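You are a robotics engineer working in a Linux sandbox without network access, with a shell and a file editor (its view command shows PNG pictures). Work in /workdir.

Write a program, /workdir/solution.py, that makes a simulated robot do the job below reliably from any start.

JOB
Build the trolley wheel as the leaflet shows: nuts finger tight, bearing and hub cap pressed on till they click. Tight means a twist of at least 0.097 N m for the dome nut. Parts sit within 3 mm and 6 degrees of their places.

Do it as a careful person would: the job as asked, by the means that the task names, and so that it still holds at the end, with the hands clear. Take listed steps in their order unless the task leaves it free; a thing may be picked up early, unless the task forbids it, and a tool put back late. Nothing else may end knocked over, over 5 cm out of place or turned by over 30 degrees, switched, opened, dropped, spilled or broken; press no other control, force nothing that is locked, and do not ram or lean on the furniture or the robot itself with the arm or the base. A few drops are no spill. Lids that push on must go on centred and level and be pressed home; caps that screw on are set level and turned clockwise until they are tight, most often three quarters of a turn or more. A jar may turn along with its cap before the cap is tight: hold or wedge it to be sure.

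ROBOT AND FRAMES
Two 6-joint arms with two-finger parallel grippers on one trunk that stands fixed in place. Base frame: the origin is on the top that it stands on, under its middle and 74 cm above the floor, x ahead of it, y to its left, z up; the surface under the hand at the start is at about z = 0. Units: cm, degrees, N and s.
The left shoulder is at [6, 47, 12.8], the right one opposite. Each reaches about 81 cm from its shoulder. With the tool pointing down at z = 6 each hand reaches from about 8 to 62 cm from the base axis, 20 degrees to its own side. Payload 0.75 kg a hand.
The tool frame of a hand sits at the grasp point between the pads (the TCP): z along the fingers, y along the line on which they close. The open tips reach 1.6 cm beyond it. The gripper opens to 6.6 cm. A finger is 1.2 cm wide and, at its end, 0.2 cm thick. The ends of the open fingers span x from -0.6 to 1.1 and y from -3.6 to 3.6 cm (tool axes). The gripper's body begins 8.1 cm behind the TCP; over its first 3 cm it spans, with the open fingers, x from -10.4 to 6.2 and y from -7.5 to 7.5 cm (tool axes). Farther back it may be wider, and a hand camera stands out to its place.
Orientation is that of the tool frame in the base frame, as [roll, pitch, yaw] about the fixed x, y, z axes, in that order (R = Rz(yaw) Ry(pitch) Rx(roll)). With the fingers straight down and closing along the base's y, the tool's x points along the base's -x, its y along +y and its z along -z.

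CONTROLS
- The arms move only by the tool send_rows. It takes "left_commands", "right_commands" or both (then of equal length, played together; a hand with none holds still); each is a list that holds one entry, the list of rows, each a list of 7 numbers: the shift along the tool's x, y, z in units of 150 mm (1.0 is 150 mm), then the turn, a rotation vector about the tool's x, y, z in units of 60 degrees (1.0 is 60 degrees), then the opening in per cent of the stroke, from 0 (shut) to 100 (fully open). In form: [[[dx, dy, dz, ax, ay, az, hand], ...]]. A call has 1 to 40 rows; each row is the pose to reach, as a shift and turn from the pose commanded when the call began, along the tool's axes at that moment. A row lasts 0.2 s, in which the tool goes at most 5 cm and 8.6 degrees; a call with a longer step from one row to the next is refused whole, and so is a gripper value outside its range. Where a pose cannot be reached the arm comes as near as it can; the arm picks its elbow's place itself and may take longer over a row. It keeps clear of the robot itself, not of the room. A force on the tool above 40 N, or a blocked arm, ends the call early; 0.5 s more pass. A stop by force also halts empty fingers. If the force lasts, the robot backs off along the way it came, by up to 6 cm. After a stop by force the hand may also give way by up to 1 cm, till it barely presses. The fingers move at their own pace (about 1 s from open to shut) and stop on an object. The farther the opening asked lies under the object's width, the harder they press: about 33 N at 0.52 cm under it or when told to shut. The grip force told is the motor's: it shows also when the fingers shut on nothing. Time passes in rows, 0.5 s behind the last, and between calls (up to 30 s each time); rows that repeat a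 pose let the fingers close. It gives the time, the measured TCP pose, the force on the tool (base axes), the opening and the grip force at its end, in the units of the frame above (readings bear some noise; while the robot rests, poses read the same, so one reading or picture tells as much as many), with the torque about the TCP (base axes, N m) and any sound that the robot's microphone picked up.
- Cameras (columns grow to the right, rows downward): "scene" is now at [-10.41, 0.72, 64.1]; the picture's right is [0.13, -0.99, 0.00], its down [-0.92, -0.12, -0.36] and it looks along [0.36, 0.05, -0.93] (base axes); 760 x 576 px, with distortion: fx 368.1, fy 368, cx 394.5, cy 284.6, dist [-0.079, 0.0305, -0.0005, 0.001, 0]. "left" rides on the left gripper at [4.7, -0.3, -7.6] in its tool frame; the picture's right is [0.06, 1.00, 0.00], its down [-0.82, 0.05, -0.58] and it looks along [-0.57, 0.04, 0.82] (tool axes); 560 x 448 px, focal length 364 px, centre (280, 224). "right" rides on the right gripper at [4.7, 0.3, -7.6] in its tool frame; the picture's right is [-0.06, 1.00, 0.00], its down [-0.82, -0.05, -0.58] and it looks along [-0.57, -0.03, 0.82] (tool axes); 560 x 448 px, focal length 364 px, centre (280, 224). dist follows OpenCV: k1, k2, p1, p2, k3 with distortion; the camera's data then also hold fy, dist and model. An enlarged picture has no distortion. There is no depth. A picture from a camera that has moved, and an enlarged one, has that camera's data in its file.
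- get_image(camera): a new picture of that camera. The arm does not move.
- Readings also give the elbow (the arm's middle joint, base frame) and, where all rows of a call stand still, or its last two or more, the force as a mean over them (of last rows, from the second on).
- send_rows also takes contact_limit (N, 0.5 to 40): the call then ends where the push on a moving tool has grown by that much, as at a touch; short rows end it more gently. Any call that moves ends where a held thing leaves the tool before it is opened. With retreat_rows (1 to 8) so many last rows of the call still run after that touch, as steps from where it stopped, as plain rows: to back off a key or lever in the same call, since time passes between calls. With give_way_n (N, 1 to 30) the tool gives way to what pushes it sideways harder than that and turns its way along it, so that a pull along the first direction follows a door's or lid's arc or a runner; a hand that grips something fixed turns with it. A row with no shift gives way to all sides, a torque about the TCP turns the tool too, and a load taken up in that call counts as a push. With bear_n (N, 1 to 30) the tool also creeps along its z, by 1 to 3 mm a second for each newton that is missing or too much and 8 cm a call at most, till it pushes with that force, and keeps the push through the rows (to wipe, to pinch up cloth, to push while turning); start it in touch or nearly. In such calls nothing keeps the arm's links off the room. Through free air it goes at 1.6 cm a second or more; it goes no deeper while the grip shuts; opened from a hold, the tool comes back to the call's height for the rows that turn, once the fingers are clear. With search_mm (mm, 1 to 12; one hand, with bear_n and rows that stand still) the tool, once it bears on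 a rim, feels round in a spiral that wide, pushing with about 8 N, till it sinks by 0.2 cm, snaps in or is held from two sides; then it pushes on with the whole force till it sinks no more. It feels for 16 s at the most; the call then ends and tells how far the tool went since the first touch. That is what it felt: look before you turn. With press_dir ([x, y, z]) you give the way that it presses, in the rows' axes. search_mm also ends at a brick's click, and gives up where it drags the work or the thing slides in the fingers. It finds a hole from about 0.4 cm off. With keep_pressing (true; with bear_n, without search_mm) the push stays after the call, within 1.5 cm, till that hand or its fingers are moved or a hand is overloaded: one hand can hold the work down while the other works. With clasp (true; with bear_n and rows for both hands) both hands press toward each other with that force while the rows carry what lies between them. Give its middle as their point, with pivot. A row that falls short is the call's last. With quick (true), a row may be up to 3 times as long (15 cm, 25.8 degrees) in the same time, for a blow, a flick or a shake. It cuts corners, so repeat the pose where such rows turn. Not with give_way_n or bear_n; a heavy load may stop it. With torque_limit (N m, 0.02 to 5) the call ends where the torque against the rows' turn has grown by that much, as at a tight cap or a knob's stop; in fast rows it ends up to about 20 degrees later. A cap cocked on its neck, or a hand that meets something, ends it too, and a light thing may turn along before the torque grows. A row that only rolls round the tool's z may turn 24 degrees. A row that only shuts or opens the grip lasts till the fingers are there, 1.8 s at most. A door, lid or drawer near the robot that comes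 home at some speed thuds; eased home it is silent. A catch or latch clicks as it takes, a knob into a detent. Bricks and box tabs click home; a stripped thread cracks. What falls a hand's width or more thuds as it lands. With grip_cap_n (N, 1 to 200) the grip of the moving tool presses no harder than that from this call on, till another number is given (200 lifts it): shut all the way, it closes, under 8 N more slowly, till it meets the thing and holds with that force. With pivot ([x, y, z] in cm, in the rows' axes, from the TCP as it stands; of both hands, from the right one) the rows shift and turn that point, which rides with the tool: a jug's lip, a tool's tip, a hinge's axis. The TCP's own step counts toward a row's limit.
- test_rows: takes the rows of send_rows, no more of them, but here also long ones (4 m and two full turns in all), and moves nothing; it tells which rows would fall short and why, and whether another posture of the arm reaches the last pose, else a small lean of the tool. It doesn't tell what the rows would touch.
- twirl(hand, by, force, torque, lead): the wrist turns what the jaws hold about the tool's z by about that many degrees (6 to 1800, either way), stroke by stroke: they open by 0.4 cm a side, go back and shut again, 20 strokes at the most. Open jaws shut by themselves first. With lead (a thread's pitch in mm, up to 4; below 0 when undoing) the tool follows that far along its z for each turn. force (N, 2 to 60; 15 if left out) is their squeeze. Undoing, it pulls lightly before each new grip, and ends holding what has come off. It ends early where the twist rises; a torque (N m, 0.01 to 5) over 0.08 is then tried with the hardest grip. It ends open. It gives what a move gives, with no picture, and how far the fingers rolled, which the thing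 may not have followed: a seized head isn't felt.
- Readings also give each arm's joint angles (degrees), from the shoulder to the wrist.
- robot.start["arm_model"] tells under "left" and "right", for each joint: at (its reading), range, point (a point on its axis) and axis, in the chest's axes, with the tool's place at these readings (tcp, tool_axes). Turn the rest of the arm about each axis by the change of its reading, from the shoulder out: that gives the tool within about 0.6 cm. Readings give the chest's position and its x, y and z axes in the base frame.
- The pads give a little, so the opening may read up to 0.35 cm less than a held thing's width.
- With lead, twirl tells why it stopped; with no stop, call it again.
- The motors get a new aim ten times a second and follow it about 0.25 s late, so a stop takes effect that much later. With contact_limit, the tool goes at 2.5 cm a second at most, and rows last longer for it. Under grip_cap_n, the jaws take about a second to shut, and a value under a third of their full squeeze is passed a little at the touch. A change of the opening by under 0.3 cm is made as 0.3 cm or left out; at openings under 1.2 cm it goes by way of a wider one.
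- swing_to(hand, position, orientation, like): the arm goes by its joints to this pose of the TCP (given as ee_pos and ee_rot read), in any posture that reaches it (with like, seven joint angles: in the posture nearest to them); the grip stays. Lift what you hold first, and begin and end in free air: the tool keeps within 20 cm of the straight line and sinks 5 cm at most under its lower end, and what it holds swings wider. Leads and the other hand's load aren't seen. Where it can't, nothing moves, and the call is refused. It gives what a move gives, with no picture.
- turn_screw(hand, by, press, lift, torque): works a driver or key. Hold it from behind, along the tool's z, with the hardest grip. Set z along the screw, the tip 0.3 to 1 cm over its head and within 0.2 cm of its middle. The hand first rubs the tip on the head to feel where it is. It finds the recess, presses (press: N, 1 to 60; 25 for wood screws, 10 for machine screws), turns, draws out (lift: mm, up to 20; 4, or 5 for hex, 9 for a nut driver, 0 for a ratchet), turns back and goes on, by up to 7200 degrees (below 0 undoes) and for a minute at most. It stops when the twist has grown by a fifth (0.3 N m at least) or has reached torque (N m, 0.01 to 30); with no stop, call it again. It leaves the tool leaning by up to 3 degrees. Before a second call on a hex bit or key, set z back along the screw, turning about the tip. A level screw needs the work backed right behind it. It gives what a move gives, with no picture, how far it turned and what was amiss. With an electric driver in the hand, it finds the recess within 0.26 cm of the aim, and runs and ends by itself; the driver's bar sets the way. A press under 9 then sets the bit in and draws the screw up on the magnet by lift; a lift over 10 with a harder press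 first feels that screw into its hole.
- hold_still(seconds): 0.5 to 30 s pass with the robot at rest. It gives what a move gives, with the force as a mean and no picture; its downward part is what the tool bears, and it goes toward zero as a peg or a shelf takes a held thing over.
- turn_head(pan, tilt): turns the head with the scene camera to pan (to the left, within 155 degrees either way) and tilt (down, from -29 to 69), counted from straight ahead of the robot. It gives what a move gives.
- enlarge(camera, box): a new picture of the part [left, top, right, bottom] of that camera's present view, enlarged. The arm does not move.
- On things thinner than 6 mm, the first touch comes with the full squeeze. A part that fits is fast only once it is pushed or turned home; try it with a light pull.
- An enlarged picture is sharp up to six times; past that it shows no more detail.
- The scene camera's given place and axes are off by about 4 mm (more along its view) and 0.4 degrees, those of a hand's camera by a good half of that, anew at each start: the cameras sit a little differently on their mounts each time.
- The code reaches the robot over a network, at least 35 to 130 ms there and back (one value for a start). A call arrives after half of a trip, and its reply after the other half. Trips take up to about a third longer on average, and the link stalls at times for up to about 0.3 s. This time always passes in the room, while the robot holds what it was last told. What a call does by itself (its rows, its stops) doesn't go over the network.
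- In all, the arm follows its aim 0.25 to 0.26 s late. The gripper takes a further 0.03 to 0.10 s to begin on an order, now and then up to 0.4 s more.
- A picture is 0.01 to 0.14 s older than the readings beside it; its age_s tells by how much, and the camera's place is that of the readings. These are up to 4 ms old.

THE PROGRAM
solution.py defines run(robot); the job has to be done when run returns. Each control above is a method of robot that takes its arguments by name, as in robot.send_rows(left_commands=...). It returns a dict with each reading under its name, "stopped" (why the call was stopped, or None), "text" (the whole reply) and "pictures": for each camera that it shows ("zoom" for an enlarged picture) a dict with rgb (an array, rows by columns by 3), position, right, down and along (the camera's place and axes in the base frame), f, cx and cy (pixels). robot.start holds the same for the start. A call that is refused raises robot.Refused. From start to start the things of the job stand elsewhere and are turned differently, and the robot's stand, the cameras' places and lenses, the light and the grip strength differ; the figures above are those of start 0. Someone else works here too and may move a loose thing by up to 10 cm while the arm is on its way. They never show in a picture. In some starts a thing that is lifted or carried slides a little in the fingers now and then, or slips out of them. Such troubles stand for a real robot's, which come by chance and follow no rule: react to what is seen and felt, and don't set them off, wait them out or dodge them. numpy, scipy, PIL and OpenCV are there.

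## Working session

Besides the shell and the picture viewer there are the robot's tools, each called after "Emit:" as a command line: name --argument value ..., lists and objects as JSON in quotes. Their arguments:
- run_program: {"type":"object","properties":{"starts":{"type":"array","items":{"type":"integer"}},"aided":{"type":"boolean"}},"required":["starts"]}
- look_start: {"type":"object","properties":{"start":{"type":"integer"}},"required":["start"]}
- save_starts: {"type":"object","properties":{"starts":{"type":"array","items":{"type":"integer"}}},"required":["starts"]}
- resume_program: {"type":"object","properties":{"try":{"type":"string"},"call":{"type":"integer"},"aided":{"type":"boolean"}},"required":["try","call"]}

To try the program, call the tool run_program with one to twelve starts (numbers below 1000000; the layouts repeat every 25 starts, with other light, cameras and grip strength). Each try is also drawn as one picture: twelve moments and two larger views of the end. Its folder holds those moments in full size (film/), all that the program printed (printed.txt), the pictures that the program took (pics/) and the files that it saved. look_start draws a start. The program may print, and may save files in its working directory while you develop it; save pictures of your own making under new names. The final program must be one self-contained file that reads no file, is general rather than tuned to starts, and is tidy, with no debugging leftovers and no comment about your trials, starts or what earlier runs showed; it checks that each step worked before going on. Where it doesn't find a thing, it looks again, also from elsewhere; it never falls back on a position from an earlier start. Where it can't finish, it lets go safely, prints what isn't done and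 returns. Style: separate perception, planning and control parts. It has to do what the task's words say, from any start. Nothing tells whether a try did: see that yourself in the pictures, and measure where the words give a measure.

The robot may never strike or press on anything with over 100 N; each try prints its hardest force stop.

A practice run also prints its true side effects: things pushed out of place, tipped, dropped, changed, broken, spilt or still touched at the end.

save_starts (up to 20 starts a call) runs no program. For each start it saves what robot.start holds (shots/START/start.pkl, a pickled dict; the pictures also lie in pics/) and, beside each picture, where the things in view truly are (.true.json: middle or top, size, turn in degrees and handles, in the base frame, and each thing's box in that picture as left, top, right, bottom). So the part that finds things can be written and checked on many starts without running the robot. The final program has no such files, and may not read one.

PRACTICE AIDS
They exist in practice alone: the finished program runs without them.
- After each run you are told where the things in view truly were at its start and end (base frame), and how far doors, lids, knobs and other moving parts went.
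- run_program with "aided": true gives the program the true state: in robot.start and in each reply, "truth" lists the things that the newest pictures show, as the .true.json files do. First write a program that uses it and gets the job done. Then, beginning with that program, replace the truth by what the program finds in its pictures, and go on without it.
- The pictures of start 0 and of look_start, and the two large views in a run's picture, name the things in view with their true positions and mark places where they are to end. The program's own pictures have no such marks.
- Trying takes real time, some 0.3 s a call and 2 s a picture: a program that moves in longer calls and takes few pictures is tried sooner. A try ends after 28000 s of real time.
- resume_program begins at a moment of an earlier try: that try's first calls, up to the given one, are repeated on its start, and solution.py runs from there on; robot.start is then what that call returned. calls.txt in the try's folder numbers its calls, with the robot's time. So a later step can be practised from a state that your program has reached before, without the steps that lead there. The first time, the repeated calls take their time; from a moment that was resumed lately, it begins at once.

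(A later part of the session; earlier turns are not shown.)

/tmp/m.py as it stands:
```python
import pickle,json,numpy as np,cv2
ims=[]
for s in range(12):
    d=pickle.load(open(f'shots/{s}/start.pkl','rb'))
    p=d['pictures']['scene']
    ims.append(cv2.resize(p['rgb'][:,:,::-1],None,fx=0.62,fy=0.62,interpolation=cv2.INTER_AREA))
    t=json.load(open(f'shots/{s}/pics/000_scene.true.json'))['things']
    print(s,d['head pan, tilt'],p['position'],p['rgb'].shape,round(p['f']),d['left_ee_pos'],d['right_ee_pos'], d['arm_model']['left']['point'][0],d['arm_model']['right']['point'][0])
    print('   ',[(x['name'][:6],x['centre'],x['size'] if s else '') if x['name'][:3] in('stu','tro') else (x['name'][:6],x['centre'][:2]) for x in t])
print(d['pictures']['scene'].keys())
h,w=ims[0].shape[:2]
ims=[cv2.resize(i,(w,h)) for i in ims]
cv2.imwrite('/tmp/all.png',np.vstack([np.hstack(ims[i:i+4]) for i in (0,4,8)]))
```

```bash
cd /workdir; sed -i "s/d\['head pan, tilt'\]/d.get('head pan, tilt')/" /tmp/m.py; python3 /tmp/m.py; python3 -c "
import pickle
d=pickle.load(open('shots/3/start.pkl','rb')); print(d['text'])"
```

```text
0 [7.3, 68.8] [-10.41   0.72  64.1 ] (576, 760, 3) 368 [39.67, 47.04, 27.87] [36.22, -42.86, 28.22] [6.0, 47.0, -4.8] [6.0, -47.0, -4.8]
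    [('studde', [14.0, -4.4, 3.0], ''), ('trolle', [15.8, 26.0, 2.5], ''), ('outer ', [26.3, -23.2]), ('spacer', [20.7, -36.3]), ('dome n', [5.2, -18.9]), ('dome n', [3.8, -15.4]), ('dome n', [3.8, -25.2]), ('dome n', [12.8, -28.2]), ('wheel ', [9.8, -22.6]), ('hub ca', [9.8, -33.7]), ('peg bl', [20.7, -36.3])]
1 [-0.6, 68.8] [-1.036e+01 -6.000e-02  6.411e+01] (576, 760, 3) 402 [31.34, 48.65, 34.19] [39.55, -46.95, 20.44] [6.0, 47.0, -4.8] [6.0, -47.0, -4.8]
    [('studde', [14.8, 3.1, 3.0], [11.6, 11.6, 6.0]), ('trolle', [8.6, -23.6, 2.5], [20.0, 20.0, 5.0]), ('outer ', [3.9, 21.3]), ('spacer', [17.8, 37.0]), ('dome n', [27.5, 14.3]), ('dome n', [24.8, 20.5]), ('dome n', [20.8, 24.5]), ('dome n', [31.7, 24.9]), ('wheel ', [16.9, 14.7]), ('hub ca', [23.9, 29.2]), ('peg bl', [17.8, 37.0])]
2 [10.0, 68.8] [-10.45   0.97  64.11] (576, 760, 3) 324 [39.61, 46.93, 27.31] [36.99, -41.79, 27.66] [6.0, 47.0, -4.8] [6.0, -47.0, -4.8]
    [('studde', [19.0, -0.1, 3.0], [11.6, 11.6, 6.0]), ('trolle', [22.9, 27.3, 2.5], [20.0, 20.0, 5.0]), ('outer ', [25.8, -22.7]), ('spacer', [34.9, -36.5]), ('dome n', [6.6, -20.7]), ('dome n', [0.1, -19.3]), ('dome n', [7.4, -15.0]), ('dome n', [2.5, -32.2]), ('wheel ', [2.4, -9.7]), ('hub ca', [13.1, -28.6]), ('peg bl', [34.9, -36.5])]
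3 None [-50.77 -34.05 125.14] (576, 760, 3) 725 [39.59, 46.94, 23.88] [36.45, -47.02, 24.41] [6.0, 47.0, -4.8] [6.0, -47.0, -4.8]
    [('studde', [22.0, -2.0, 3.0], [11.6, 11.6, 6.0]), ('trolle', [23.3, 24.4, 2.5], [20.0, 20.0, 5.0]), ('outer ', [24.9, -20.1]), ('spacer', [26.5, -37.5]), ('dome n', [4.2, -8.8]), ('dome n', [5.3, -16.0]), ('dome n', [7.1, -25.9]), ('dome n', [11.8, -35.3]), ('wheel ', [9.4, -8.7]), ('hub ca', [12.8, -26.5]), ('peg bl', [26.5, -37.5]), ('leafle', [49.7, 10.4])]
4 None [84.65 45.88 99.78] (576, 760, 3) 725 [29.17, 45.77, 27.18] [39.57, -46.95, 20.41] [6.0, 47.0, -4.8] [6.0, -47.0, -4.8]
    [('studde', [18.1, 5.9, 3.0], [11.6, 11.6, 6.0]), ('trolle', [21.6, -22.6, 2.5], [20.0, 20.0, 5.0]), ('outer ', [7.2, 25.2]), ('spacer', [19.7, 42.3]), ('dome n', [34.2, 18.9]), ('dome n', [28.6, 30.8]), ('dome n', [30.2, 19.1]), ('dome n', [34.7, 25.4]), ('wheel ', [17.5, 27.1]), ('hub ca', [29.3, 36.5]), ('peg bl', [19.7, 42.3])]
5 [-10.7, 58.4] [-9.21 -1.29 65.24] (576, 760, 3) 390 [39.52, 47.05, 20.4] [33.21, -39.02, 33.52] [6.0, 47.0, -4.8] [6.0, -47.0, -4.8]
    [('studde', [13.8, -10.4, 3.0], [11.6, 11.6, 6.0]), ('trolle', [22.4, 18.7, 2.5], [20.0, 20.0, 5.0]), ('outer ', [25.3, -32.4]), ('spacer', [28.2, -45.2]), ('dome n', [1.8, -14.5]), ('dome n', [12.1, -31.4]), ('dome n', [9.1, -22.7]), ('dome n', [8.2, -28.1]), ('wheel ', [13.2, -26.5]), ('hub ca', [2.3, -25.6]), ('peg bl', [28.2, -45.2]), ('leafle', [50.5, -12.4])]
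6 [8.8, 65.0] [-9.96  0.93 64.49] (576, 760, 3) 394 [39.61, 47.05, 24.0] [29.52, -38.19, 24.54] [6.0, 47.0, -4.8] [6.0, -47.0, -4.8]
    [('studde', [14.9, 1.1, 3.0], [11.6, 11.6, 6.0]), ('trolle', [12.1, 26.6, 2.5], [20.0, 20.0, 5.0]), ('outer ', [22.8, -22.8]), ('spacer', [29.7, -35.7]), ('dome n', [2.2, -11.9]), ('dome n', [-0.2, -8.6]), ('dome n', [1.8, -20.5]), ('dome n', [11.3, -22.1]), ('wheel ', [10.8, -13.2]), ('hub ca', [2.9, -26.1]), ('peg bl', [29.7, -35.7]), ('leafle', [44.9, 10.9])]
7 [4.1, 68.8] [-10.38   0.41  64.1 ] (576, 760, 3) 404 [39.65, 47.07, 24.53] [33.36, -39.29, 24.98] [6.0, 47.0, -4.8] [6.0, -47.0, -4.8]
    [('studde', [18.9, 0.5, 3.0], [11.6, 11.6, 6.0]), ('trolle', [17.3, 24.8, 2.5], [20.0, 20.0, 5.0]), ('outer ', [25.4, -20.1]), ('spacer', [28.1, -35.0]), ('dome n', [7.5, -22.0]), ('dome n', [10.8, -11.7]), ('dome n', [14.4, -24.3]), ('dome n', [0.0, -23.6]), ('wheel ', [12.1, -17.1]), ('hub ca', [4.6, -28.7]), ('peg bl', [28.1, -35.0]), ('leafle', [43.5, 11.7])]
8 [-4.1, 63.4] [-9.7  -0.45 64.65] (576, 760, 3) 410 [39.48, 46.94, 20.36] [28.89, -33.52, 32.16] [6.0, 47.0, -4.8] [6.0, -47.0, -4.8]
    [('studde', [15.4, -2.2, 3.0], [11.6, 11.6, 6.0]), ('trolle', [19.4, 21.8, 2.5], [20.0, 20.0, 5.0]), ('outer ', [23.6, -20.8]), ('spacer', [20.5, -35.7]), ('dome n', [7.0, -18.8]), ('dome n', [2.1, -13.6]), ('dome n', [11.1, -20.4]), ('dome n', [2.5, -30.6]), ('wheel ', [0.9, -9.4]), ('hub ca', [7.7, -32.4]), ('peg bl', [20.5, -35.7]), ('leafle', [47.3, -8.1])]
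9 None [-65.52 -39.55  79.16] (576, 760, 3) 725 [29.0, -0.86, 21.61] [35.33, -46.44, 32.09] [6.0, 47.0, -4.8] [6.0, -47.0, -4.8]
    [('studde', [18.7, -4.0, 3.0], [11.6, 11.6, 6.0]), ('trolle', [15.0, 26.6, 2.5], [20.0, 20.0, 5.0]), ('outer ', [28.3, -22.3]), ('spacer', [30.5, -34.7]), ('dome n', [9.9, -22.5]), ('dome n', [7.0, -25.7]), ('dome n', [2.2, -26.8]), ('dome n', [3.3, -16.8]), ('wheel ', [7.9, -15.5]), ('hub ca', [12.0, -30.9]), ('leafle', [47.8, 13.9]), ('peg bl', [30.5, -34.7])]
10 [9.1, 68.8] [-10.44   0.89  64.1 ] (576, 760, 3) 326 [39.52, 46.93, 20.42] [27.51, -31.56, 32.75] [6.0, 47.0, -4.8] [6.0, -47.0, -4.8]
    [('studde', [17.5, -3.8, 3.0], [11.6, 11.6, 6.0]), ('trolle', [13.3, 22.3, 2.5], [20.0, 20.0, 5.0]), ('outer ', [23.1, -22.6]), ('spacer', [31.3, -36.8]), ('dome n', [10.8, -18.3]), ('dome n', [0.7, -15.2]), ('dome n', [2.5, -19.2]), ('dome n', [7.4, -25.2]), ('wheel ', [3.4, -7.3]), ('hub ca', [10.8, -32.6]), ('peg bl', [31.3, -36.8]), ('leafle', [44.6, 10.8])]
11 [5.3, 68.8] [-10.39   0.52  64.1 ] (576, 760, 3) 370 [31.38, 48.22, 30.24] [39.53, -46.9, 20.41] [6.0, 47.0, -4.8] [6.0, -47.0, -4.8]
    [('studde', [15.5, 1.5, 3.0], [11.6, 11.6, 6.0]), ('trolle', [5.0, -22.8, 2.5], [20.0, 20.0, 5.0]), ('outer ', [5.4, 21.5]), ('spacer', [-5.0, 34.6]), ('dome n', [23.9, 16.3]), ('dome n', [27.1, 21.1]), ('dome n', [32.4, 26.2]), ('dome n', [28.4, 30.7]), ('wheel ', [19.0, 18.4]), ('hub ca', [20.2, 30.1])]
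dict_keys(['position', 'right', 'down', 'along', 'f', 'cx', 'cy', 'fy', 'dist', 'model', 'age_s', 'rgb'])
clock: 0.0
left_ee_pos: [39.59, 46.94, 23.88]
left_ee_rot: [179.9, -0.6, -179.9]
left_force: [-0.6, -0.6, -0.9]
left_wrist_torque: [-0.03, -0.01, -0.03]
left_width: 6.59
left_grip_force: 0.1
left_joint angles: [0.1, -4.1, 0.0, 92.7, -0.1, 92.0, 0.2]
left_elbow: [9.8, 47.0, 43.1]
right_ee_pos: [36.45, -47.02, 24.41]
right_ee_rot: [180.0, -0.5, 179.9]
right_force: [1.0, -0.9, 0.1]
right_wrist_torque: [-0.02, -0.02, 0.0]
right_width: 6.59
right_grip_force: 0.0
right_joint angles: [0.0, -10.0, 0.0, 98.1, 0.0, 92.5, 0.0]
right_elbow: [6.69, -47.0, 43.39]
chest position: [0.02, 0.01, 12.8]
chest axes: [[1.0, -0.0002, 0.0], [0.0002, 1.0, 0.0], [0.0, 0.0, 1.0]]
```

View /tmp/all.png

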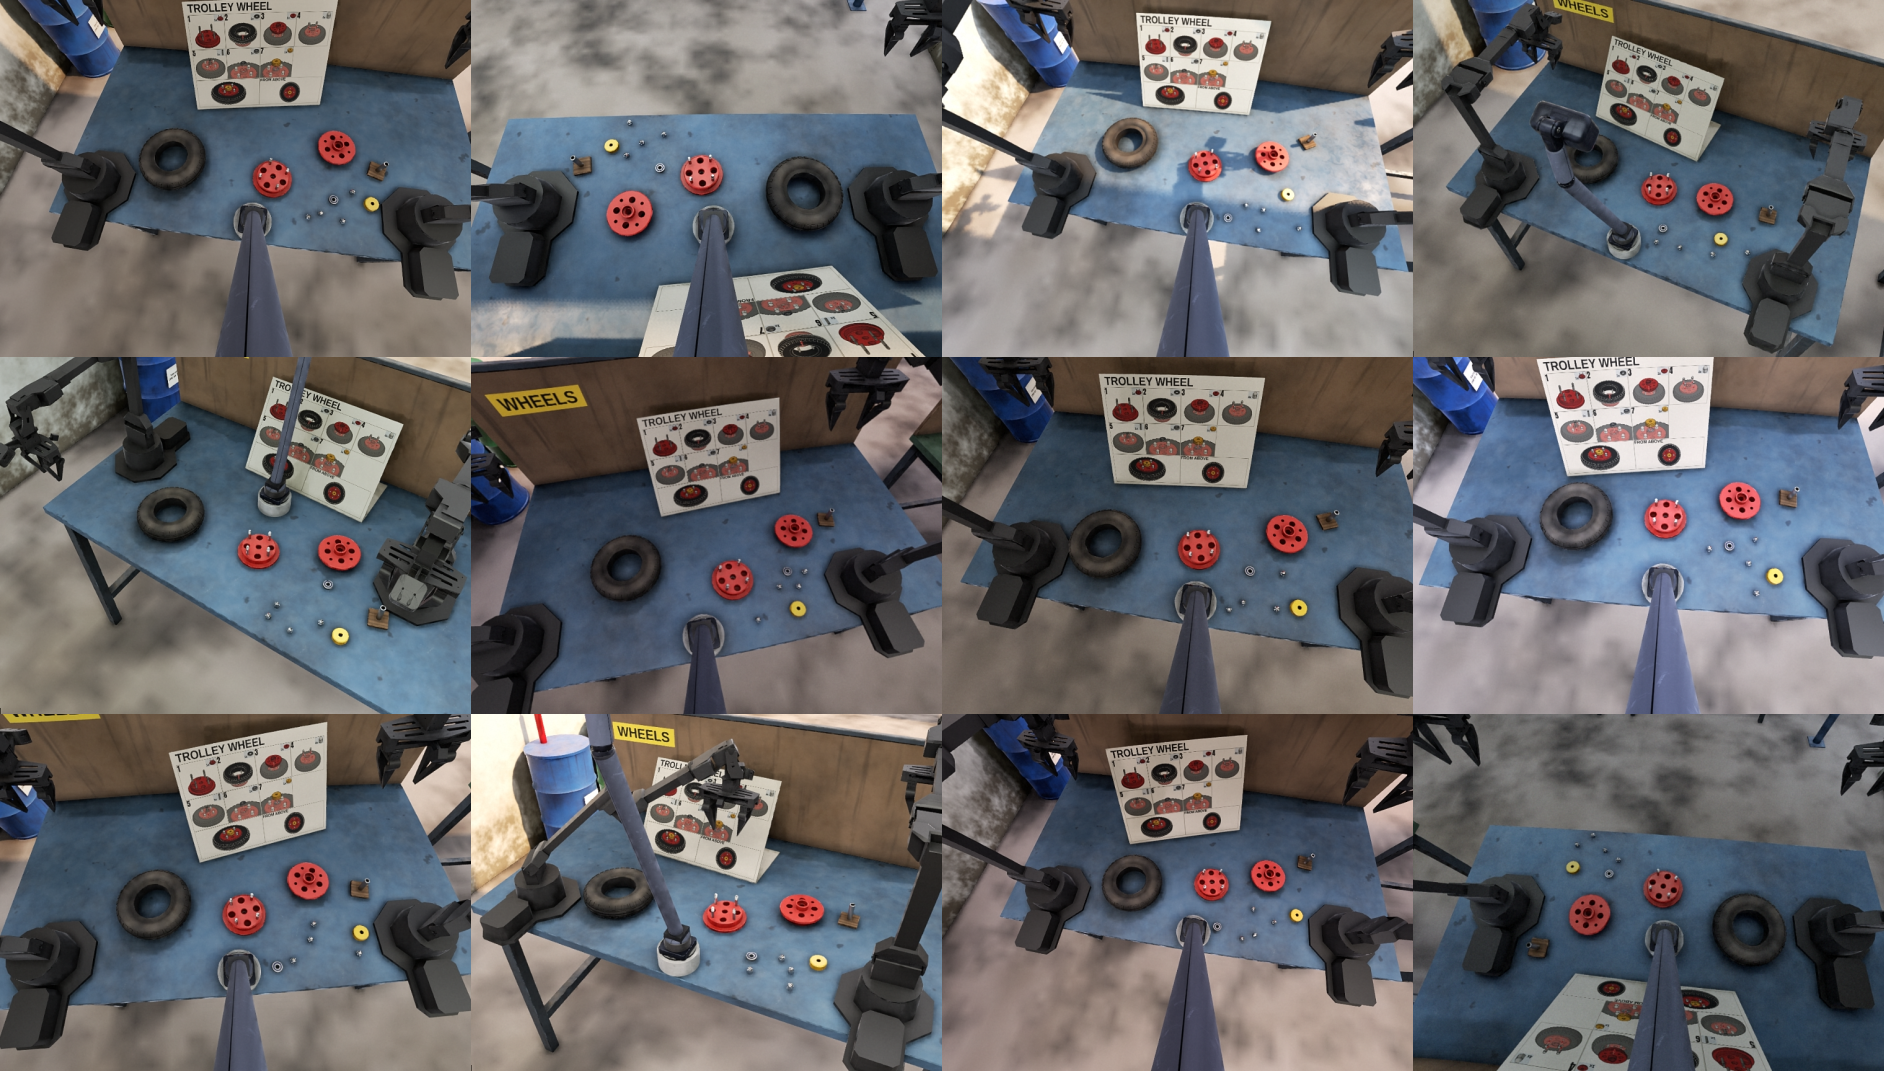

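```bash
cd /workdir; mkdir -p dev
cat > solution.py <<'EOF'
import pickle,time,numpy as np
from scipy.spatial.transform import Rotation as Rot
def down(yaw): return Rot.from_euler('z',yaw,degrees=True).as_matrix()@np.diag([-1.,1,-1])
def run(robot):
    log=[]
    def rec(tag,r):
        log.append((tag,{k:v for k,v in r.items()}))
        return r
    h='right'
    cmd=[None,None]
    def swing(p,R):
        t=time.time()
        r=robot.swing_to(hand=h,position=list(map(float,p)),orientation=list(Rot.from_matrix(R).as_euler('xyz',degrees=True)))
        cmd[0]=np.array(p,float);cmd[1]=R
        show('swing',r,t)
    def show(tag,r,t):
        Rm=Rot.from_euler('xyz',r[h+'_ee_rot'],degrees=True).as_matrix()
        print(tag,'clk',r['clock'],'cmd',cmd[0].round(2),'err',(np.array(r[h+'_ee_pos'])-cmd[0]).round(2),'rot',Rot.from_matrix(Rm@cmd[1].T).as_rotvec(degrees=True).round(1),'F',r[h+'_force'],r[h+'_joint angles'],list(r['pictures']),r['stopped'],round(time.time()-t,1))
    def move(p,R,g=100,n=None,extra=0):
        t=time.time()
        d=cmd[1].T@(np.array(p)-cmd[0]); w=Rot.from_matrix(cmd[1].T@R).as_rotvec(degrees=True)
        n=n or int(max(1,np.ceil(np.linalg.norm(d)/3),np.ceil(np.linalg.norm(w)/8)))
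        rows=[list(d*(i+1)/n/15)+list(w*(i+1)/n/60)+[g] for i in range(n)]
        rows+=[rows[-1]]*extra
        r=robot.send_rows(**{h+'_commands':[rows]})
        cmd[0]=np.array(p,float);cmd[1]=R
        show('move',r,t)
        return r
    swing([22,-20,22],down(60))
    r=move([14,-4.4,14],down(80)); print(r['text'])
    rec('a',robot.get_image(camera=h))
    for p,y in (([14,-4.4,10],80),([14,-6,9],40),([14,-4.4,10],0),([14,-4.4,10],120),([26.3,-23.2,14],50),([26.3,-23.2,8],50),([26.3,-23.2,8],0),([7,-20,14],80),([7,-20,8],80)):
        move(p,down(y))
        t=time.time()
        r=rec('a',robot.get_image(camera=h)); show('img',r,t) if 'clock' in r else print(r['text'])
    p=np.array([7,-20,8.])
    for ax in range(3):
        for s in (0.1,)*6+(-0.1,)*8:
            p[ax]+=s
            move(p,down(80))
    pickle.dump(log,open('log.pkl','wb'))
EOF
```

```text
(no output)
```

Emit:
run_program --starts '[0]' --aided true

```text
start 0: the program ran to its end; ended at 55 s after 63 calls; force stops 0; side effects: none; picture: runs/003_start0/film.png
truly, at the start (base frame, cm): studded rim half middle [14.0, -4.4, 3.0], turned -72.0 degrees; trolley tyre middle [15.8, 26.0, 2.5], turned -75.0 degrees; outer rim half middle [26.3, -23.2, 2.0], turned -21.0 degrees; spacer tube middle [20.7, -36.3, 3.4], turned -108.0 degrees; dome nut middle [5.2, -18.9, 0.9], turned -51.0 degrees; dome nut middle [3.8, -15.4, 0.9], turned -106.0 degrees; dome nut middle [3.8, -25.2, 0.9], turned -83.0 degrees; dome nut middle [12.8, -28.2, 0.9], turned -91.0 degrees; wheel bearing middle [9.8, -22.6, 0.4], turned -104.0 degrees; hub cap middle [9.8, -33.7, 0.7], turned -110.0 degrees; peg block middle [20.7, -36.3, 1.2], turned -108.0 degrees
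truly, at the end (base frame, cm): studded rim half middle [14.0, -4.4, 3.0], turned -72.0 degrees; trolley tyre middle [15.8, 26.0, 2.5], turned -75.0 degrees; outer rim half middle [26.3, -23.2, 2.0], turned -21.0 degrees; dome nut middle [5.2, -18.9, 0.9], turned -51.0 degrees; dome nut middle [3.8, -15.4, 0.9], turned -106.0 degrees; dome nut middle [3.8, -25.2, 0.9], turned -83.0 degrees; wheel bearing middle [9.8, -22.6, 0.4], turned -104.0 degrees; hub cap middle [9.8, -33.7, 0.7], turned -110.0 degrees
2, 8.2] [] None 0.4
move clk 43.3 cmd [  6.8 -20.1   8. ] err [-0.03  0.   -0.55] rot [-1.2  0.   0.2] F [0.4, 9.0, -1.6] [88.4, -7.6, 0.0, 129.7, 0.0, 59.2, 8.2] [] None 0.4
move clk 44.1 cmd [  6.8 -20.2   8. ] err [-0.01  0.03 -0.61] rot [-1.3  0.   0.2] F [0.6, 9.1, -1.4] [88.4, -7.6, 0.0, 129.8, 0.0, 59.2, 8.2] [] None 0.4
move clk 45.0 cmd [  6.8 -20.2   8.1] err [ 0.02  0.01 -0.72] rot [-1.4  0.   0.1] F [-1.1, 7.7, -2.8] [88.3, -7.6, 0.0, 129.8, 0.0, 59.2, 8.2] [] None 0.4
move clk 45.8 cmd [  6.8 -20.2   8.2] err [ 0.03 -0.09 -0.81] rot [-1.5  0.1  0.1] F [-1.6, 7.3, -3.9] [88.2, -7.7, 0.0, 129.8, 0.0, 59.5, 8.1] [] None 0.4
move clk 46.5 cmd [  6.8 -20.2   8.3] err [ 0.04 -0.13 -0.9 ] rot [-1.6  0.1  0.1] F [-0.9, 4.7, -4.9] [88.2, -7.8, 0.0, 129.8, 0.0, 59.6, 8.1] [] None 0.6
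move clk 47.3 cmd [  6.8 -20.2   8.4] err [ 0.04 -0.18 -0.88] rot [-1.7 -0.   0.1] F [-1.1, 5.1, -5.4] [88.2, -8.0, 0.0, 129.8, 0.0, 59.8, 8.1] [] None 0.4
move clk 48.1 cmd [  6.8 -20.2   8.5] err [ 0.04 -0.32 -0.89] rot [-1.9  0.   0. ] F [-1.0, 1.7, -6.9] [88.2, -8.1, 0.0, 129.8, 0.0, 60.3, 8.1] [] None 0.4
move clk 48.9 cmd [  6.8 -20.2   8.6] err [ 0.03 -0.37 -0.91] rot [-2.   0.1  0. ] F [0.0, 2.5, -7.1] [88.2, -8.3, 0.0, 129.8, 0.0, 60.4, 8.1] [] None 0.4
move clk 49.7 cmd [  6.8 -20.2   8.5] err [ 0.03 -0.37 -0.79] rot [-1.9  0.   0.1] F [0.5, 5.2, -3.3] [88.2, -8.3, 0.0, 129.8, 0.0, 60.4, 8.1] [] None 0.4
move clk 50.5 cmd [  6.8 -20.2   8.4] err [ 0.03 -0.37 -0.69] rot [-1.9  0.   0.1] F [1.0, 5.8, -3.5] [88.2, -8.3, 0.0, 129.8, 0.0, 60.4, 8.1] [] None 0.4
move clk 51.3 cmd [  6.8 -20.2   8.3] err [ 0.04 -0.29 -0.61] rot [-1.7 -0.   0.1] F [0.4, 5.8, -1.5] [88.2, -8.3, 0.0, 129.8, 0.0, 60.2, 8.1] [] None 0.4
move clk 52.1 cmd [  6.8 -20.2   8.2] err [ 0.07 -0.22 -0.52] rot [-1.5  0.1  0.1] F [0.1, 6.0, 1.4] [88.2, -8.3, 0.0, 129.8, 0.0, 60.0, 8.1] [] None 0.7
move clk 52.9 cmd [  6.8 -20.2   8.1] err [-0.04 -0.16 -0.45] rot [-1.3  0.   0.2] F [0.7, 7.8, 1.6] [88.3, -8.3, 0.0, 129.9, 0.0, 59.8, 8.1] [] None 0.4
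move clk 53.7 cmd [  6.8 -20.2   8. ] err [-0.   -0.23 -0.44] rot [-1.2  0.   0.2] F [0.4, 7.2, 0.7] [88.3, -8.3, 0.0, 130.2, 0.0, 59.4, 8.1] [] None 0.4
move clk 54.5 cmd [  6.8 -20.2   7.9] err [-0.03 -0.13 -0.37] rot [-1.  -0.   0.2] F [0.9, 4.5, 2.6] [88.3, -8.3, 0.0, 130.2, 0.0, 59.2, 8.1] [] None 0.4
move clk 55.2 cmd [  6.8 -20.2   7.8] err [-0.03 -0.13 -0.27] rot [-1.  -0.   0.2] F [0.9, 5.8, 3.6] [88.3, -8.3, 0.0, 130.2, 0.0, 59.2, 8.1] [] None 0.4
```

```bash
cd /workdir; ls runs; d=$(ls -d runs/* | tail -1); ls $d $d/pics | head -50; cat $d/printed.txt | cut -c1-220; head $d/calls.txt
```

```text
002_start0
003_start0
runs/003_start0:
calls.txt
film
film.png
log.pkl
pics
printed.txt
solution.py

runs/003_start0/pics:
000_left.json
000_left.png
000_right.json
000_right.png
000_scene.json
000_scene.png
003_right.json
003_right.png
005_right.json
005_right.png
008_right.json
008_right.png
010_right.json
010_right.png
013_right.json
013_right.png
015_right.json
015_right.png
017_right.json
017_right.png
020_right.json
020_right.png
022_right.json
022_right.png
024_right.json
024_right.png
swing clk 1.8 cmd [ 22. -20.  22.] err [ 0.1   0.01 -0.23] rot [-0.4  0.3 -0.2] F [1.9, 2.1, 5.4] [59.2, -8.2, 0.0, 101.2, 0.0, 87.5, -0.6] [] None 1.1
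move clk 3.9 cmd [14.  -4.4 14. ] err [ 0.02 -0.47 -0.47] rot [-0.9  0.3 -0.5] F [-1.4, -11.5, -1.9] [79.2, 15.9, 0.0, 86.7, 0.1, 78.4, -0.4] [] None 1.2
clock: 3.9
left_ee_pos: [39.66, 47.06, 27.87]
left_ee_rot: [-180.0, -0.6, 180.0]
left_force: [2.9, 1.3, 3.2]
left_wrist_torque: [-0.05, 0.21, -0.02]
left_width: 6.6
left_grip_force: 0.0
left_joint angles: [-0.1, -3.3, 0.0, 84.2, 0.0, 99.7, -0.2]
left_elbow: [10.2, 47.0, 43.09]
right_ee_pos: [14.02, -4.87, 13.53]
right_ee_rot: [179.9, -0.9, -100.5]
right_force: [-1.4, -11.5, -1.9]
right_wrist_torque: [-0.03, -0.05, 0.03]
right_width: 6.6
right_grip_force: 0.0
right_joint angles: [79.2, 15.9, 0.0, 86.7, 0.1, 78.4, -0.4]
right_elbow: [8.59, -33.3, 40.01]
right joints allow a turn about the tool's z of: [170.0, -170.0]
chest position: [0.0, -0.01, 12.79]
chest axes: [[1.0, 0.0, 0.0], [0.0, 1.0, 0.0], [0.0, 0.0, 1.0]]
head pan, tilt: [7.3, 68.8]
move clk 5.0 cmd [14.  -4.4 10. ] err [-0.01 -0.05  0.07] rot [-0.3 -0.  -0.3] F [0.2, 0.9, 4.9] [79.4, 18.0, 0.0, 90.4, -0.1, 71.9, -0.4] [] None 0.5
taken
move clk 6.7 cmd [14. -6.  9.] err [-0.02 -0.1  -1.42] rot [-2.2  0.3  0.6] F [1.8, 11.8, 0.4] [79.0, 18.0, 0.0, 95.5, -0.1, 68.8, 38.4] [] None 1.1
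taken
move clk 8.4 cmd [14.  -4.4 10. ] err [ 0.   -0.31 -0.55] rot [-0.9  0.1  0.4] F [-2.1, -10.6, 0.1] [79.3, 18.3, 0.0, 91.2, 0.0, 71.5, 78.9] [] None 0.9
taken
move clk 12.1 cmd [14.  -4.4 10. ] err [ 0.   -0.3  -0.55] rot [-0.9  0.2 -0.4] F [-0.9, -6.1, -0.4] [79.3, 18.3, 0.0, 91.2, -0.1, 71.4, -40.4] [] None 2.0
taken
move clk 14.6 cmd [ 26.3 -23.2  14. ] err [ 0.07  0.31 -0.79] rot [-1.2  1.   0.5] F [7.5, 8.7, 0.0] [49.8, -4.1, 0.0, 113.5, 0.0, 72.2, -0.7] [] None 1.5
taken
move clk 15.7 cmd [ 26.3 -23.2   8. ] err [-0.18 -0.08  0.1 ] rot [-0.2  0.2  0.2] F [-0.6, 0.9, 4.4] [49.7, -1.5, 0.0, 121.2, -0.1, 60.6, -0.5] [] None 0.6
taken
move clk 17.7 cmd [ 26.3 -23.2   8. ] err [-0.09 -0.06 -0.18] rot [-0.3  0.1  0.6] F [-2.5, -0.7, 1.7] [49.6, -1.1, 0.0, 121.4, -0.1, 60.1, 49.0] [] None 1.1
taken
move clk 20.6 cmd [  7. -20.  14.] err [ 0.09 -0.4  -1.14] rot [-1.8  0.  -0.8] F [0.1, 0.4, -7.6] [87.6, -12.8, 0.0, 123.4, 0.0, 71.3, 8.3] [] None 1.6
taken
move clk 21.7 cmd [  7. -20.   8.] err [-0.19 -0.24  0.12] rot [ 0.   0.  -0.3] F [0.2, 0.1, 5.1] [88.3, -9.4, 0.0, 130.0, 0.0, 59.5, 8.5] [] None 0.6
taken
move clk 22.6 cmd [  7.1 -20.    8. ] err [-0.2  -0.24 -0.09] rot [-0.1  0.  -0.4] F [-1.3, -1.7, 5.0] [88.1, -9.1, 0.0, 130.2, 0.0, 59.1, 8.4] [] None 0.4
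move clk 23.4 cmd [  7.2 -20.    8. ] err [-0.19 -0.28 -0.25] rot [-0.5 -0.   0. ] F [-1.1, -5.7, 0.7] [87.8, -8.8, 0.0, 130.2, 0.0, 59.1, 7.7] [] None 0.5
move clk 24.2 cmd [  7.3 -20.    8. ] err [-0.17 -0.3  -0.25] rot [-0.5 -0.   0. ] F [-1.2, -5.0, 0.5] [87.6, -8.8, 0.0, 130.2, 0.0, 59.1, 7.5] [] None 0.7
move clk 24.9 cmd [  7.4 -20.    8. ] err [-0.18 -0.31 -0.33] rot [-0.6  0.   0.1] F [-1.6, -6.4, -2.3] [87.4, -8.6, 0.0, 130.2, 0.0, 59.1, 7.3] [] None 0.4
move clk 25.8 cmd [  7.5 -20.    8. ] err [-0.07 -0.31 -0.32] rot [-0.7  0.   0.1] F [-0.8, -6.9, -0.5] [87.0, -8.6, 0.0, 130.2, 0.0, 59.1, 6.8] [] None 0.4
move clk 26.6 cmd [  7.6 -20.    8. ] err [-0.11 -0.32 -0.34] rot [-0.7  0.   0.1] F [-1.8, -6.1, 1.0] [86.8, -8.6, 0.0, 130.2, 0.0, 59.1, 6.7] [] None 0.4
move clk 27.3 cmd [  7.5 -20.    8. ] err [-0.01 -0.32 -0.34] rot [-0.7  0.   0.1] F [-1.5, -5.0, 0.7] [86.8, -8.6, 0.0, 130.2, 0.0, 59.1, 6.7] [] None 0.4
move clk 28.1 cmd [  7.4 -20.    8. ] err [-0.02 -0.33 -0.35] rot [-0.8  0.   0.2] F [0.8, -6.7, 1.3] [87.0, -8.5, 0.0, 130.2, 0.0, 59.1, 6.8] [] None 0.4
move clk 28.9 cmd [  7.3 -20.    8. ] err [ 0.06 -0.33 -0.35] rot [-0.8  0.   0.2] F [0.6, -6.7, -1.8] [87.1, -8.5, 0.0, 130.2, 0.0, 59.1, 6.8] [] None 0.4
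move clk 29.7 cmd [  7.2 -20.    8. ] err [ 0.04 -0.32 -0.37] rot [-0.8  0.   0.2] F [0.5, -4.1, 0.2] [87.3, -8.5, 0.0, 130.2, 0.0, 59.1, 7.1] [] None 0.6
move clk 30.5 cmd [  7.1 -20.    8. ] err [ 0.07 -0.31 -0.37] rot [-0.8  0.   0.2] F [1.2, -3.5, -0.7] [87.5, -8.5, 0.0, 130.2, 0.0, 59.1, 7.3] [] None 0.4
move clk 31.3 cmd [  7. -20.   8.] err [ 0.1  -0.3  -0.38] rot [-0.8  0.   0.1] F [0.6, -3.1, -2.0] [87.7, -8.5, 0.0, 130.2, 0.0, 59.1, 7.5] [] None 0.4
move clk 32.3 cmd [  6.9 -20.    8. ] err [ 0.12 -0.31 -0.36] rot [-0.8  0.   0.1] F [0.6, -3.4, -1.9] [87.9, -8.5, 0.0, 130.1, 0.0, 59.1, 7.7] [] None 0.5
move clk 33.1 cmd [  6.8 -20.    8. ] err [-0.   -0.29 -0.37] rot [-0.8  0.   0.1] F [1.2, -3.0, 0.4] [88.3, -8.5, 0.0, 130.1, 0.0, 59.1, 8.1] [] None 0.4
move clk 33.9 cmd [  6.8 -19.9   8. ] err [-0.01 -0.39 -0.37] rot [-0.8  0.   0.2] F [1.6, -4.6, 0.7] [88.3, -8.5, 0.0, 130.1, 0.0, 59.2, 8.1] [] None 0.4
move clk 34.7 cmd [  6.8 -19.8   8. ] err [-0.   -0.44 -0.39] rot [-0.8  0.   0.1] F [-0.6, -8.2, -1.7] [88.3, -8.3, 0.0, 130.0, 0.0, 59.2, 8.1] [] None 0.4
move clk 35.5 cmd [  6.8 -19.7   8. ] err [ 0.01 -0.47 -0.39] rot [-0.8  0.   0.1] F [-0.7, -8.5, -1.1] [88.3, -8.2, 0.0, 129.9, 0.0, 59.2, 8.1] [] None 0.6
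move clk 36.3 cmd [  6.8 -19.6   8. ] err [ 0.02 -0.49 -0.39] rot [-0.8  0.   0.1] F [-0.6, -8.7, -0.8] [88.3, -8.1, 0.0, 129.8, 0.0, 59.2, 8.1] [] None 0.4
move clk 37.0 cmd [  6.8 -19.5   8. ] err [ 0.02 -0.52 -0.38] rot [-0.8  0.   0.1] F [-0.4, -9.0, -0.9] [88.3, -7.9, 0.0, 129.6, 0.0, 59.2, 8.1] [] None 0.4
move clk 37.8 cmd [  6.8 -19.4   8. ] err [-0.   -0.45 -0.38] rot [-0.8  0.   0.2] F [-0.9, -8.2, -1.0] [88.3, -7.7, 0.0, 129.3, 0.0, 59.2, 8.1] [] None 0.4
move clk 38.6 cmd [  6.8 -19.5   8. ] err [-0.   -0.33 -0.37] rot [-0.7  0.   0.2] F [0.6, -7.6, -2.6] [88.3, -7.6, 0.0, 129.2, 0.0, 59.2, 8.1] [] None 0.4
move clk 39.4 cmd [  6.8 -19.6   8. ] err [-0.01 -0.24 -0.37] rot [-0.8  0.   0.2] F [0.2, -1.0, -2.0] [88.3, -7.6, 0.0, 129.3, 0.0, 59.2, 8.1] [] None 0.4
move clk 40.2 cmd [  6.8 -19.7   8. ] err [-0.01 -0.14 -0.37] rot [-0.8  0.   0.2] F [0.3, -0.7, -1.6] [88.3, -7.6, 0.0, 129.3, 0.0, 59.2, 8.1] [] None 0.4
move clk 41.0 cmd [  6.8 -19.8   8. ] err [-0.01 -0.04 -0.37] rot [-0.8  0.   0.2] F [1.2, 2.4, -1.0] [88.3, -7.6, 0.0, 129.3, 0.0, 59.2, 8.1] [] None 0.6
move clk 41.8 cmd [  6.8 -19.9   8. ] err [-0.01  0.06 -0.37] rot [-0.8  0.   0.2] F [1.1, 6.2, -0.6] [88.3, -7.6, 0.0, 129.3, 0.0, 59.2, 8.1] [] None 0.4
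move clk 42.6 cmd [  6.8 -20.    8. ] err [-0.01  0.04 -0.45] rot [-1.   0.1  0.2] F [0.1, 7.6, -1.2] [88.4, -7.6, 0.0, 129.4, 0.0, 59.2, 8.2] [] None 0.4
move clk 43.3 cmd [  6.8 -20.1   8. ] err [-0.03  0.   -0.55] rot [-1.2  0.   0.2] F [0.4, 9.0, -1.6] [88.4, -7.6, 0.0, 129.7, 0.0, 59.2, 8.2] [] None 0.4
move clk 44.1 cmd [  6.8 -20.2   8. ] err [-0.01  0.03 -0.61] rot [-1.3  0.   0.2] F [0.6, 9.1, -1.4] [88.4, -7.6, 0.0, 129.8, 0.0, 59.2, 8.2] [] None 0.4
move clk 45.0 cmd [  6.8 -20.2   8.1] err [ 0.02  0.01 -0.72] rot [-1.4  0.   0.1] F [-1.1, 7.7, -2.8] [88.3, -7.6, 0.0, 129.8, 0.0, 59.2, 8.2] [] None 0.4
move clk 45.8 cmd [  6.8 -20.2   8.2] err [ 0.03 -0.09 -0.81] rot [-1.5  0.1  0.1] F [-1.6, 7.3, -3.9] [88.2, -7.7, 0.0, 129.8, 0.0, 59.5, 8.1] [] None 0.4
move clk 46.5 cmd [  6.8 -20.2   8.3] err [ 0.04 -0.13 -0.9 ] rot [-1.6  0.1  0.1] F [-0.9, 4.7, -4.9] [88.2, -7.8, 0.0, 129.8, 0.0, 59.6, 8.1] [] None 0.6
move clk 47.3 cmd [  6.8 -20.2   8.4] err [ 0.04 -0.18 -0.88] rot [-1.7 -0.   0.1] F [-1.1, 5.1, -5.4] [88.2, -8.0, 0.0, 129.8, 0.0, 59.8, 8.1] [] None 0.4
move clk 48.1 cmd [  6.8 -20.2   8.5] err [ 0.04 -0.32 -0.89] rot [-1.9  0.   0. ] F [-1.0, 1.7, -6.9] [88.2, -8.1, 0.0, 129.8, 0.0, 60.3, 8.1] [] None 0.4
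move clk 48.9 cmd [  6.8 -20.2   8.6] err [ 0.03 -0.37 -0.91] rot [-2.   0.1  0. ] F [0.0, 2.5, -7.1] [88.2, -8.3, 0.0, 129.8, 0.0, 60.4, 8.1] [] None 0.4
move clk 49.7 cmd [  6.8 -20.2   8.5] err [ 0.03 -0.37 -0.79] rot [-1.9  0.   0.1] F [0.5, 5.2, -3.3] [88.2, -8.3, 0.0, 129.8, 0.0, 60.4, 8.1] [] None 0.4
move clk 50.5 cmd [  6.8 -20.2   8.4] err [ 0.03 -0.37 -0.69] rot [-1.9  0.   0.1] F [1.0, 5.8, -3.5] [88.2, -8.3, 0.0, 129.8, 0.0, 60.4, 8.1] [] None 0.4
move clk 51.3 cmd [  6.8 -20.2   8.3] err [ 0.04 -0.29 -0.61] rot [-1.7 -0.   0.1] F [0.4, 5.8, -1.5] [88.2, -8.3, 0.0, 129.8, 0.0, 60.2, 8.1] [] None 0.4
move clk 52.1 cmd [  6.8 -20.2   8.2] err [ 0.07 -0.22 -0.52] rot [-1.5  0.1  0.1] F [0.1, 6.0, 1.4] [88.2, -8.3, 0.0, 129.8, 0.0, 60.0, 8.1] [] None 0.7
move clk 52.9 cmd [  6.8 -20.2   8.1] err [-0.04 -0.16 -0.45] rot [-1.3  0.   0.2] F [0.7, 7.8, 1.6] [88.3, -8.3, 0.0, 129.9, 0.0, 59.8, 8.1] [] None 0.4
move clk 53.7 cmd [  6.8 -20.2   8. ] err [-0.   -0.23 -0.44] rot [-1.2  0.   0.2] F [0.4, 7.2, 0.7] [88.3, -8.3, 0.0, 130.2, 0.0, 59.4, 8.1] [] None 0.4
move clk 54.5 cmd [  6.8 -20.2   7.9] err [-0.03 -0.13 -0.37] rot [-1.  -0.   0.2] F [0.9, 4.5, 2.6] [88.3, -8.3, 0.0, 130.2, 0.0, 59.2, 8.1] [] None 0.4
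move clk 55.2 cmd [  6.8 -20.2   7.8] err [-0.03 -0.13 -0.27] rot [-1.  -0.   0.2] F [0.9, 5.8, 3.6] [88.3, -8.3, 0.0, 130.2, 0.0, 59.2, 8.1] [] None 0.4
1 1.8 s swing_to
2 3.9 s send_rows
3 4.0 s get_image
4 5.0 s send_rows
5 5.1 s get_image
6 6.7 s send_rows
7 6.7 s get_image
8 8.4 s send_rows
9 8.5 s get_image
10 12.1 s send_rows
```

```bash
cd /workdir; cat > dev/mont.py <<'EOF'
import sys,cv2,numpy as np
def mont(ims,cols=3,scale=1.0,out='/tmp/m.png'):
    h=max(i.shape[0] for i in ims);w=max(i.shape[1] for i in ims)
    ims=[cv2.copyMakeBorder(i,0,h-i.shape[0],0,w-i.shape[1],cv2.BORDER_CONSTANT) for i in ims]
    while len(ims)%cols: ims.append(np.zeros_like(ims[0]))
    m=np.vstack([np.hstack(ims[i:i+cols]) for i in range(0,len(ims),cols)])
    cv2.imwrite(out,cv2.resize(m,None,fx=scale,fy=scale,interpolation=cv2.INTER_AREA))
if __name__=='__main__':
    ims=[]
    for f in sys.argv[3:]:
        i=cv2.imread(f); cv2.putText(i,f.split('/')[-1][:-4],(5,20),0,0.7,(0,255,0),2); ims.append(i)
    mont(ims,int(sys.argv[1]),float(sys.argv[2]))
EOF
python3 dev/mont.py 3 0.9 $(ls runs/003_start0/pics/0*_right.png | tail -10 | head -9)
```

```text
(no output)
```

View /tmp/m.png

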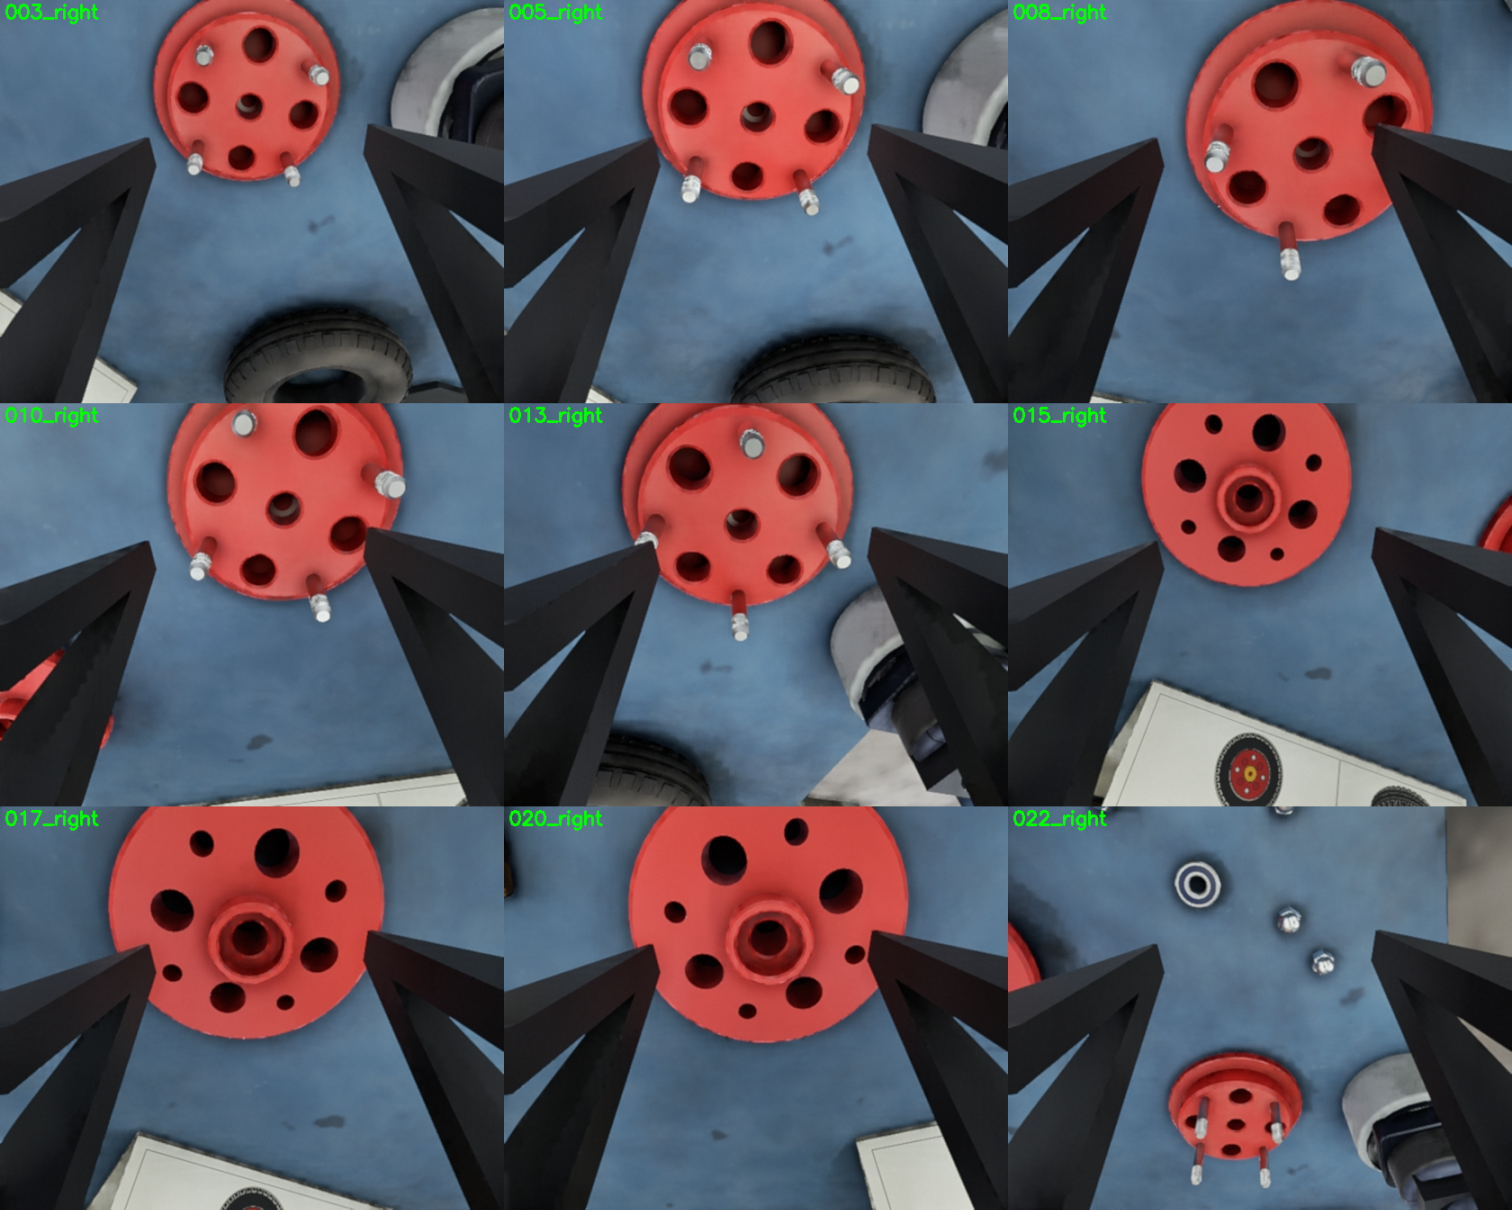

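```bash
cd /workdir; cat > dev/base0.py <<'EOF'
import pickle,time,numpy as np
from scipy.spatial.transform import Rotation as Rot
def down(yaw,pitch=0): return Rot.from_euler('z',yaw,degrees=True).as_matrix()@Rot.from_euler('y',pitch,degrees=True).as_matrix()@np.diag([-1.,1,-1])
class A:
    def __init__(s,robot,h): s.robot=robot;s.h=h;s.g=100
    def swing(s,p,R):
        s.r=s.robot.swing_to(hand=s.h,position=list(map(float,p)),orientation=list(Rot.from_matrix(R).as_euler('xyz',degrees=True)))
        s.p=np.array(p,float);s.R=R
    def move(s,p,R,g=None,n=None,extra=0,**k):
        if g is not None: s.g=g
        d=s.R.T@(np.array(p)-s.p); w=Rot.from_matrix(s.R.T@R).as_rotvec(degrees=True)
        n=n or int(max(1,np.ceil(np.linalg.norm(d)/3),np.ceil(np.linalg.norm(w)/8)))
        rows=[list(d*(i+1)/n/15)+list(w*(i+1)/n/60)+[s.g] for i in range(n)]
        rows+=[rows[-1]]*extra
        s.r=s.robot.send_rows(**{s.h+'_commands':[rows]},**k)
        s.p=np.array(p,float);s.R=R
        return s.r
EOF
cat dev/base0.py > solution.py; cat >> solution.py <<'EOF'
def run(robot):
    log=[]
    T={}
    for t in robot.start['truth']: T.setdefault(t['name'],np.array(t['centre']))
    side='right' if T['outer rim half'][1]<0 else 'left'
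    other='left' if side=='right' else 'right'
    def sh(h): return np.array([6,47 if h=='left' else -47])
    def az(h,p): d=p[:2]-sh(h); return np.degrees(np.arctan2(d[1],d[0]))
    def look(a,name,dist,dyaw,pitch,zoom=None):
        c=T[name]; R=down(az(a.h,c)+dyaw,pitch)
        cam=np.array([4.7,0,-7.6]); al=np.array([-0.57+0.2,0,0.82+0.1]); al/=np.linalg.norm(al)
        p=c-R@(cam+al*dist)
        a.move(p,R,extra=1)
        r=robot.get_image(camera=a.h)
        log.append(dict(name=name,h=a.h,r=a.r,pic=r['pictures'][a.h]))
        if zoom:
            r=robot.enlarge(camera=a.h,box=[280-zoom*1.25,140-zoom,280+zoom*1.25,140+zoom])
            log.append(dict(name=name,h=a.h,r=a.r,pic=r['pictures']['zoom']))
    a=A(robot,side); c=T['outer rim half']
    a.swing([c[0],c[1],22],down(az(side,c)))
    for dist,dy,pi,z in ((20,0,0,125),(17,-60,0,None),(17,60,0,None),(20,0,-25,125),(22,0,-45,110),(20,0,15,None)):
        look(a,'outer rim half',dist,dy,pi,z)
    for dist,dy,pi,z in ((20,0,0,125),(18,-60,0,None),(18,30,0,None),(20,0,-25,125),(22,0,-45,110),(20,0,15,None)):
        look(a,'studded rim half',dist,dy,pi,z)
    a.move(a.p+[0,0,5],a.R)
    for n in ('wheel bearing','hub cap','dome nut','spacer tube'):
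        look(a,n,22,0,0)
        look(a,n,16,0,0,60 if n!='spacer tube' else 90)
        a.move(a.p+[0,0,8],a.R)
    for g in (50,20,0):
        a.move(a.p,a.R,g=g,extra=4)
        log.append(dict(name='fingers',h=a.h,r=a.r,pic=robot.get_image(camera=a.h)['pictures'][a.h]))
    b=A(robot,other); c=T['trolley tyre']
    b.swing([c[0],c[1],25],down(az(other,c)))
    for dist,dy,pi,z in ((30,0,0,None),(24,0,0,None)):
        look(b,'trolley tyre',dist,dy,pi,z)
    for dist,dy,pi,z in ((20,0,0,None),(18,-30,0,None),(18,60,0,None),(20,0,-25,None),(20,0,15,None)):
        look(b,'studded rim half',dist,dy,pi,z)
    pickle.dump((log,robot.start),open('log.pkl','wb'))
EOF
```

```text
(no output)
```

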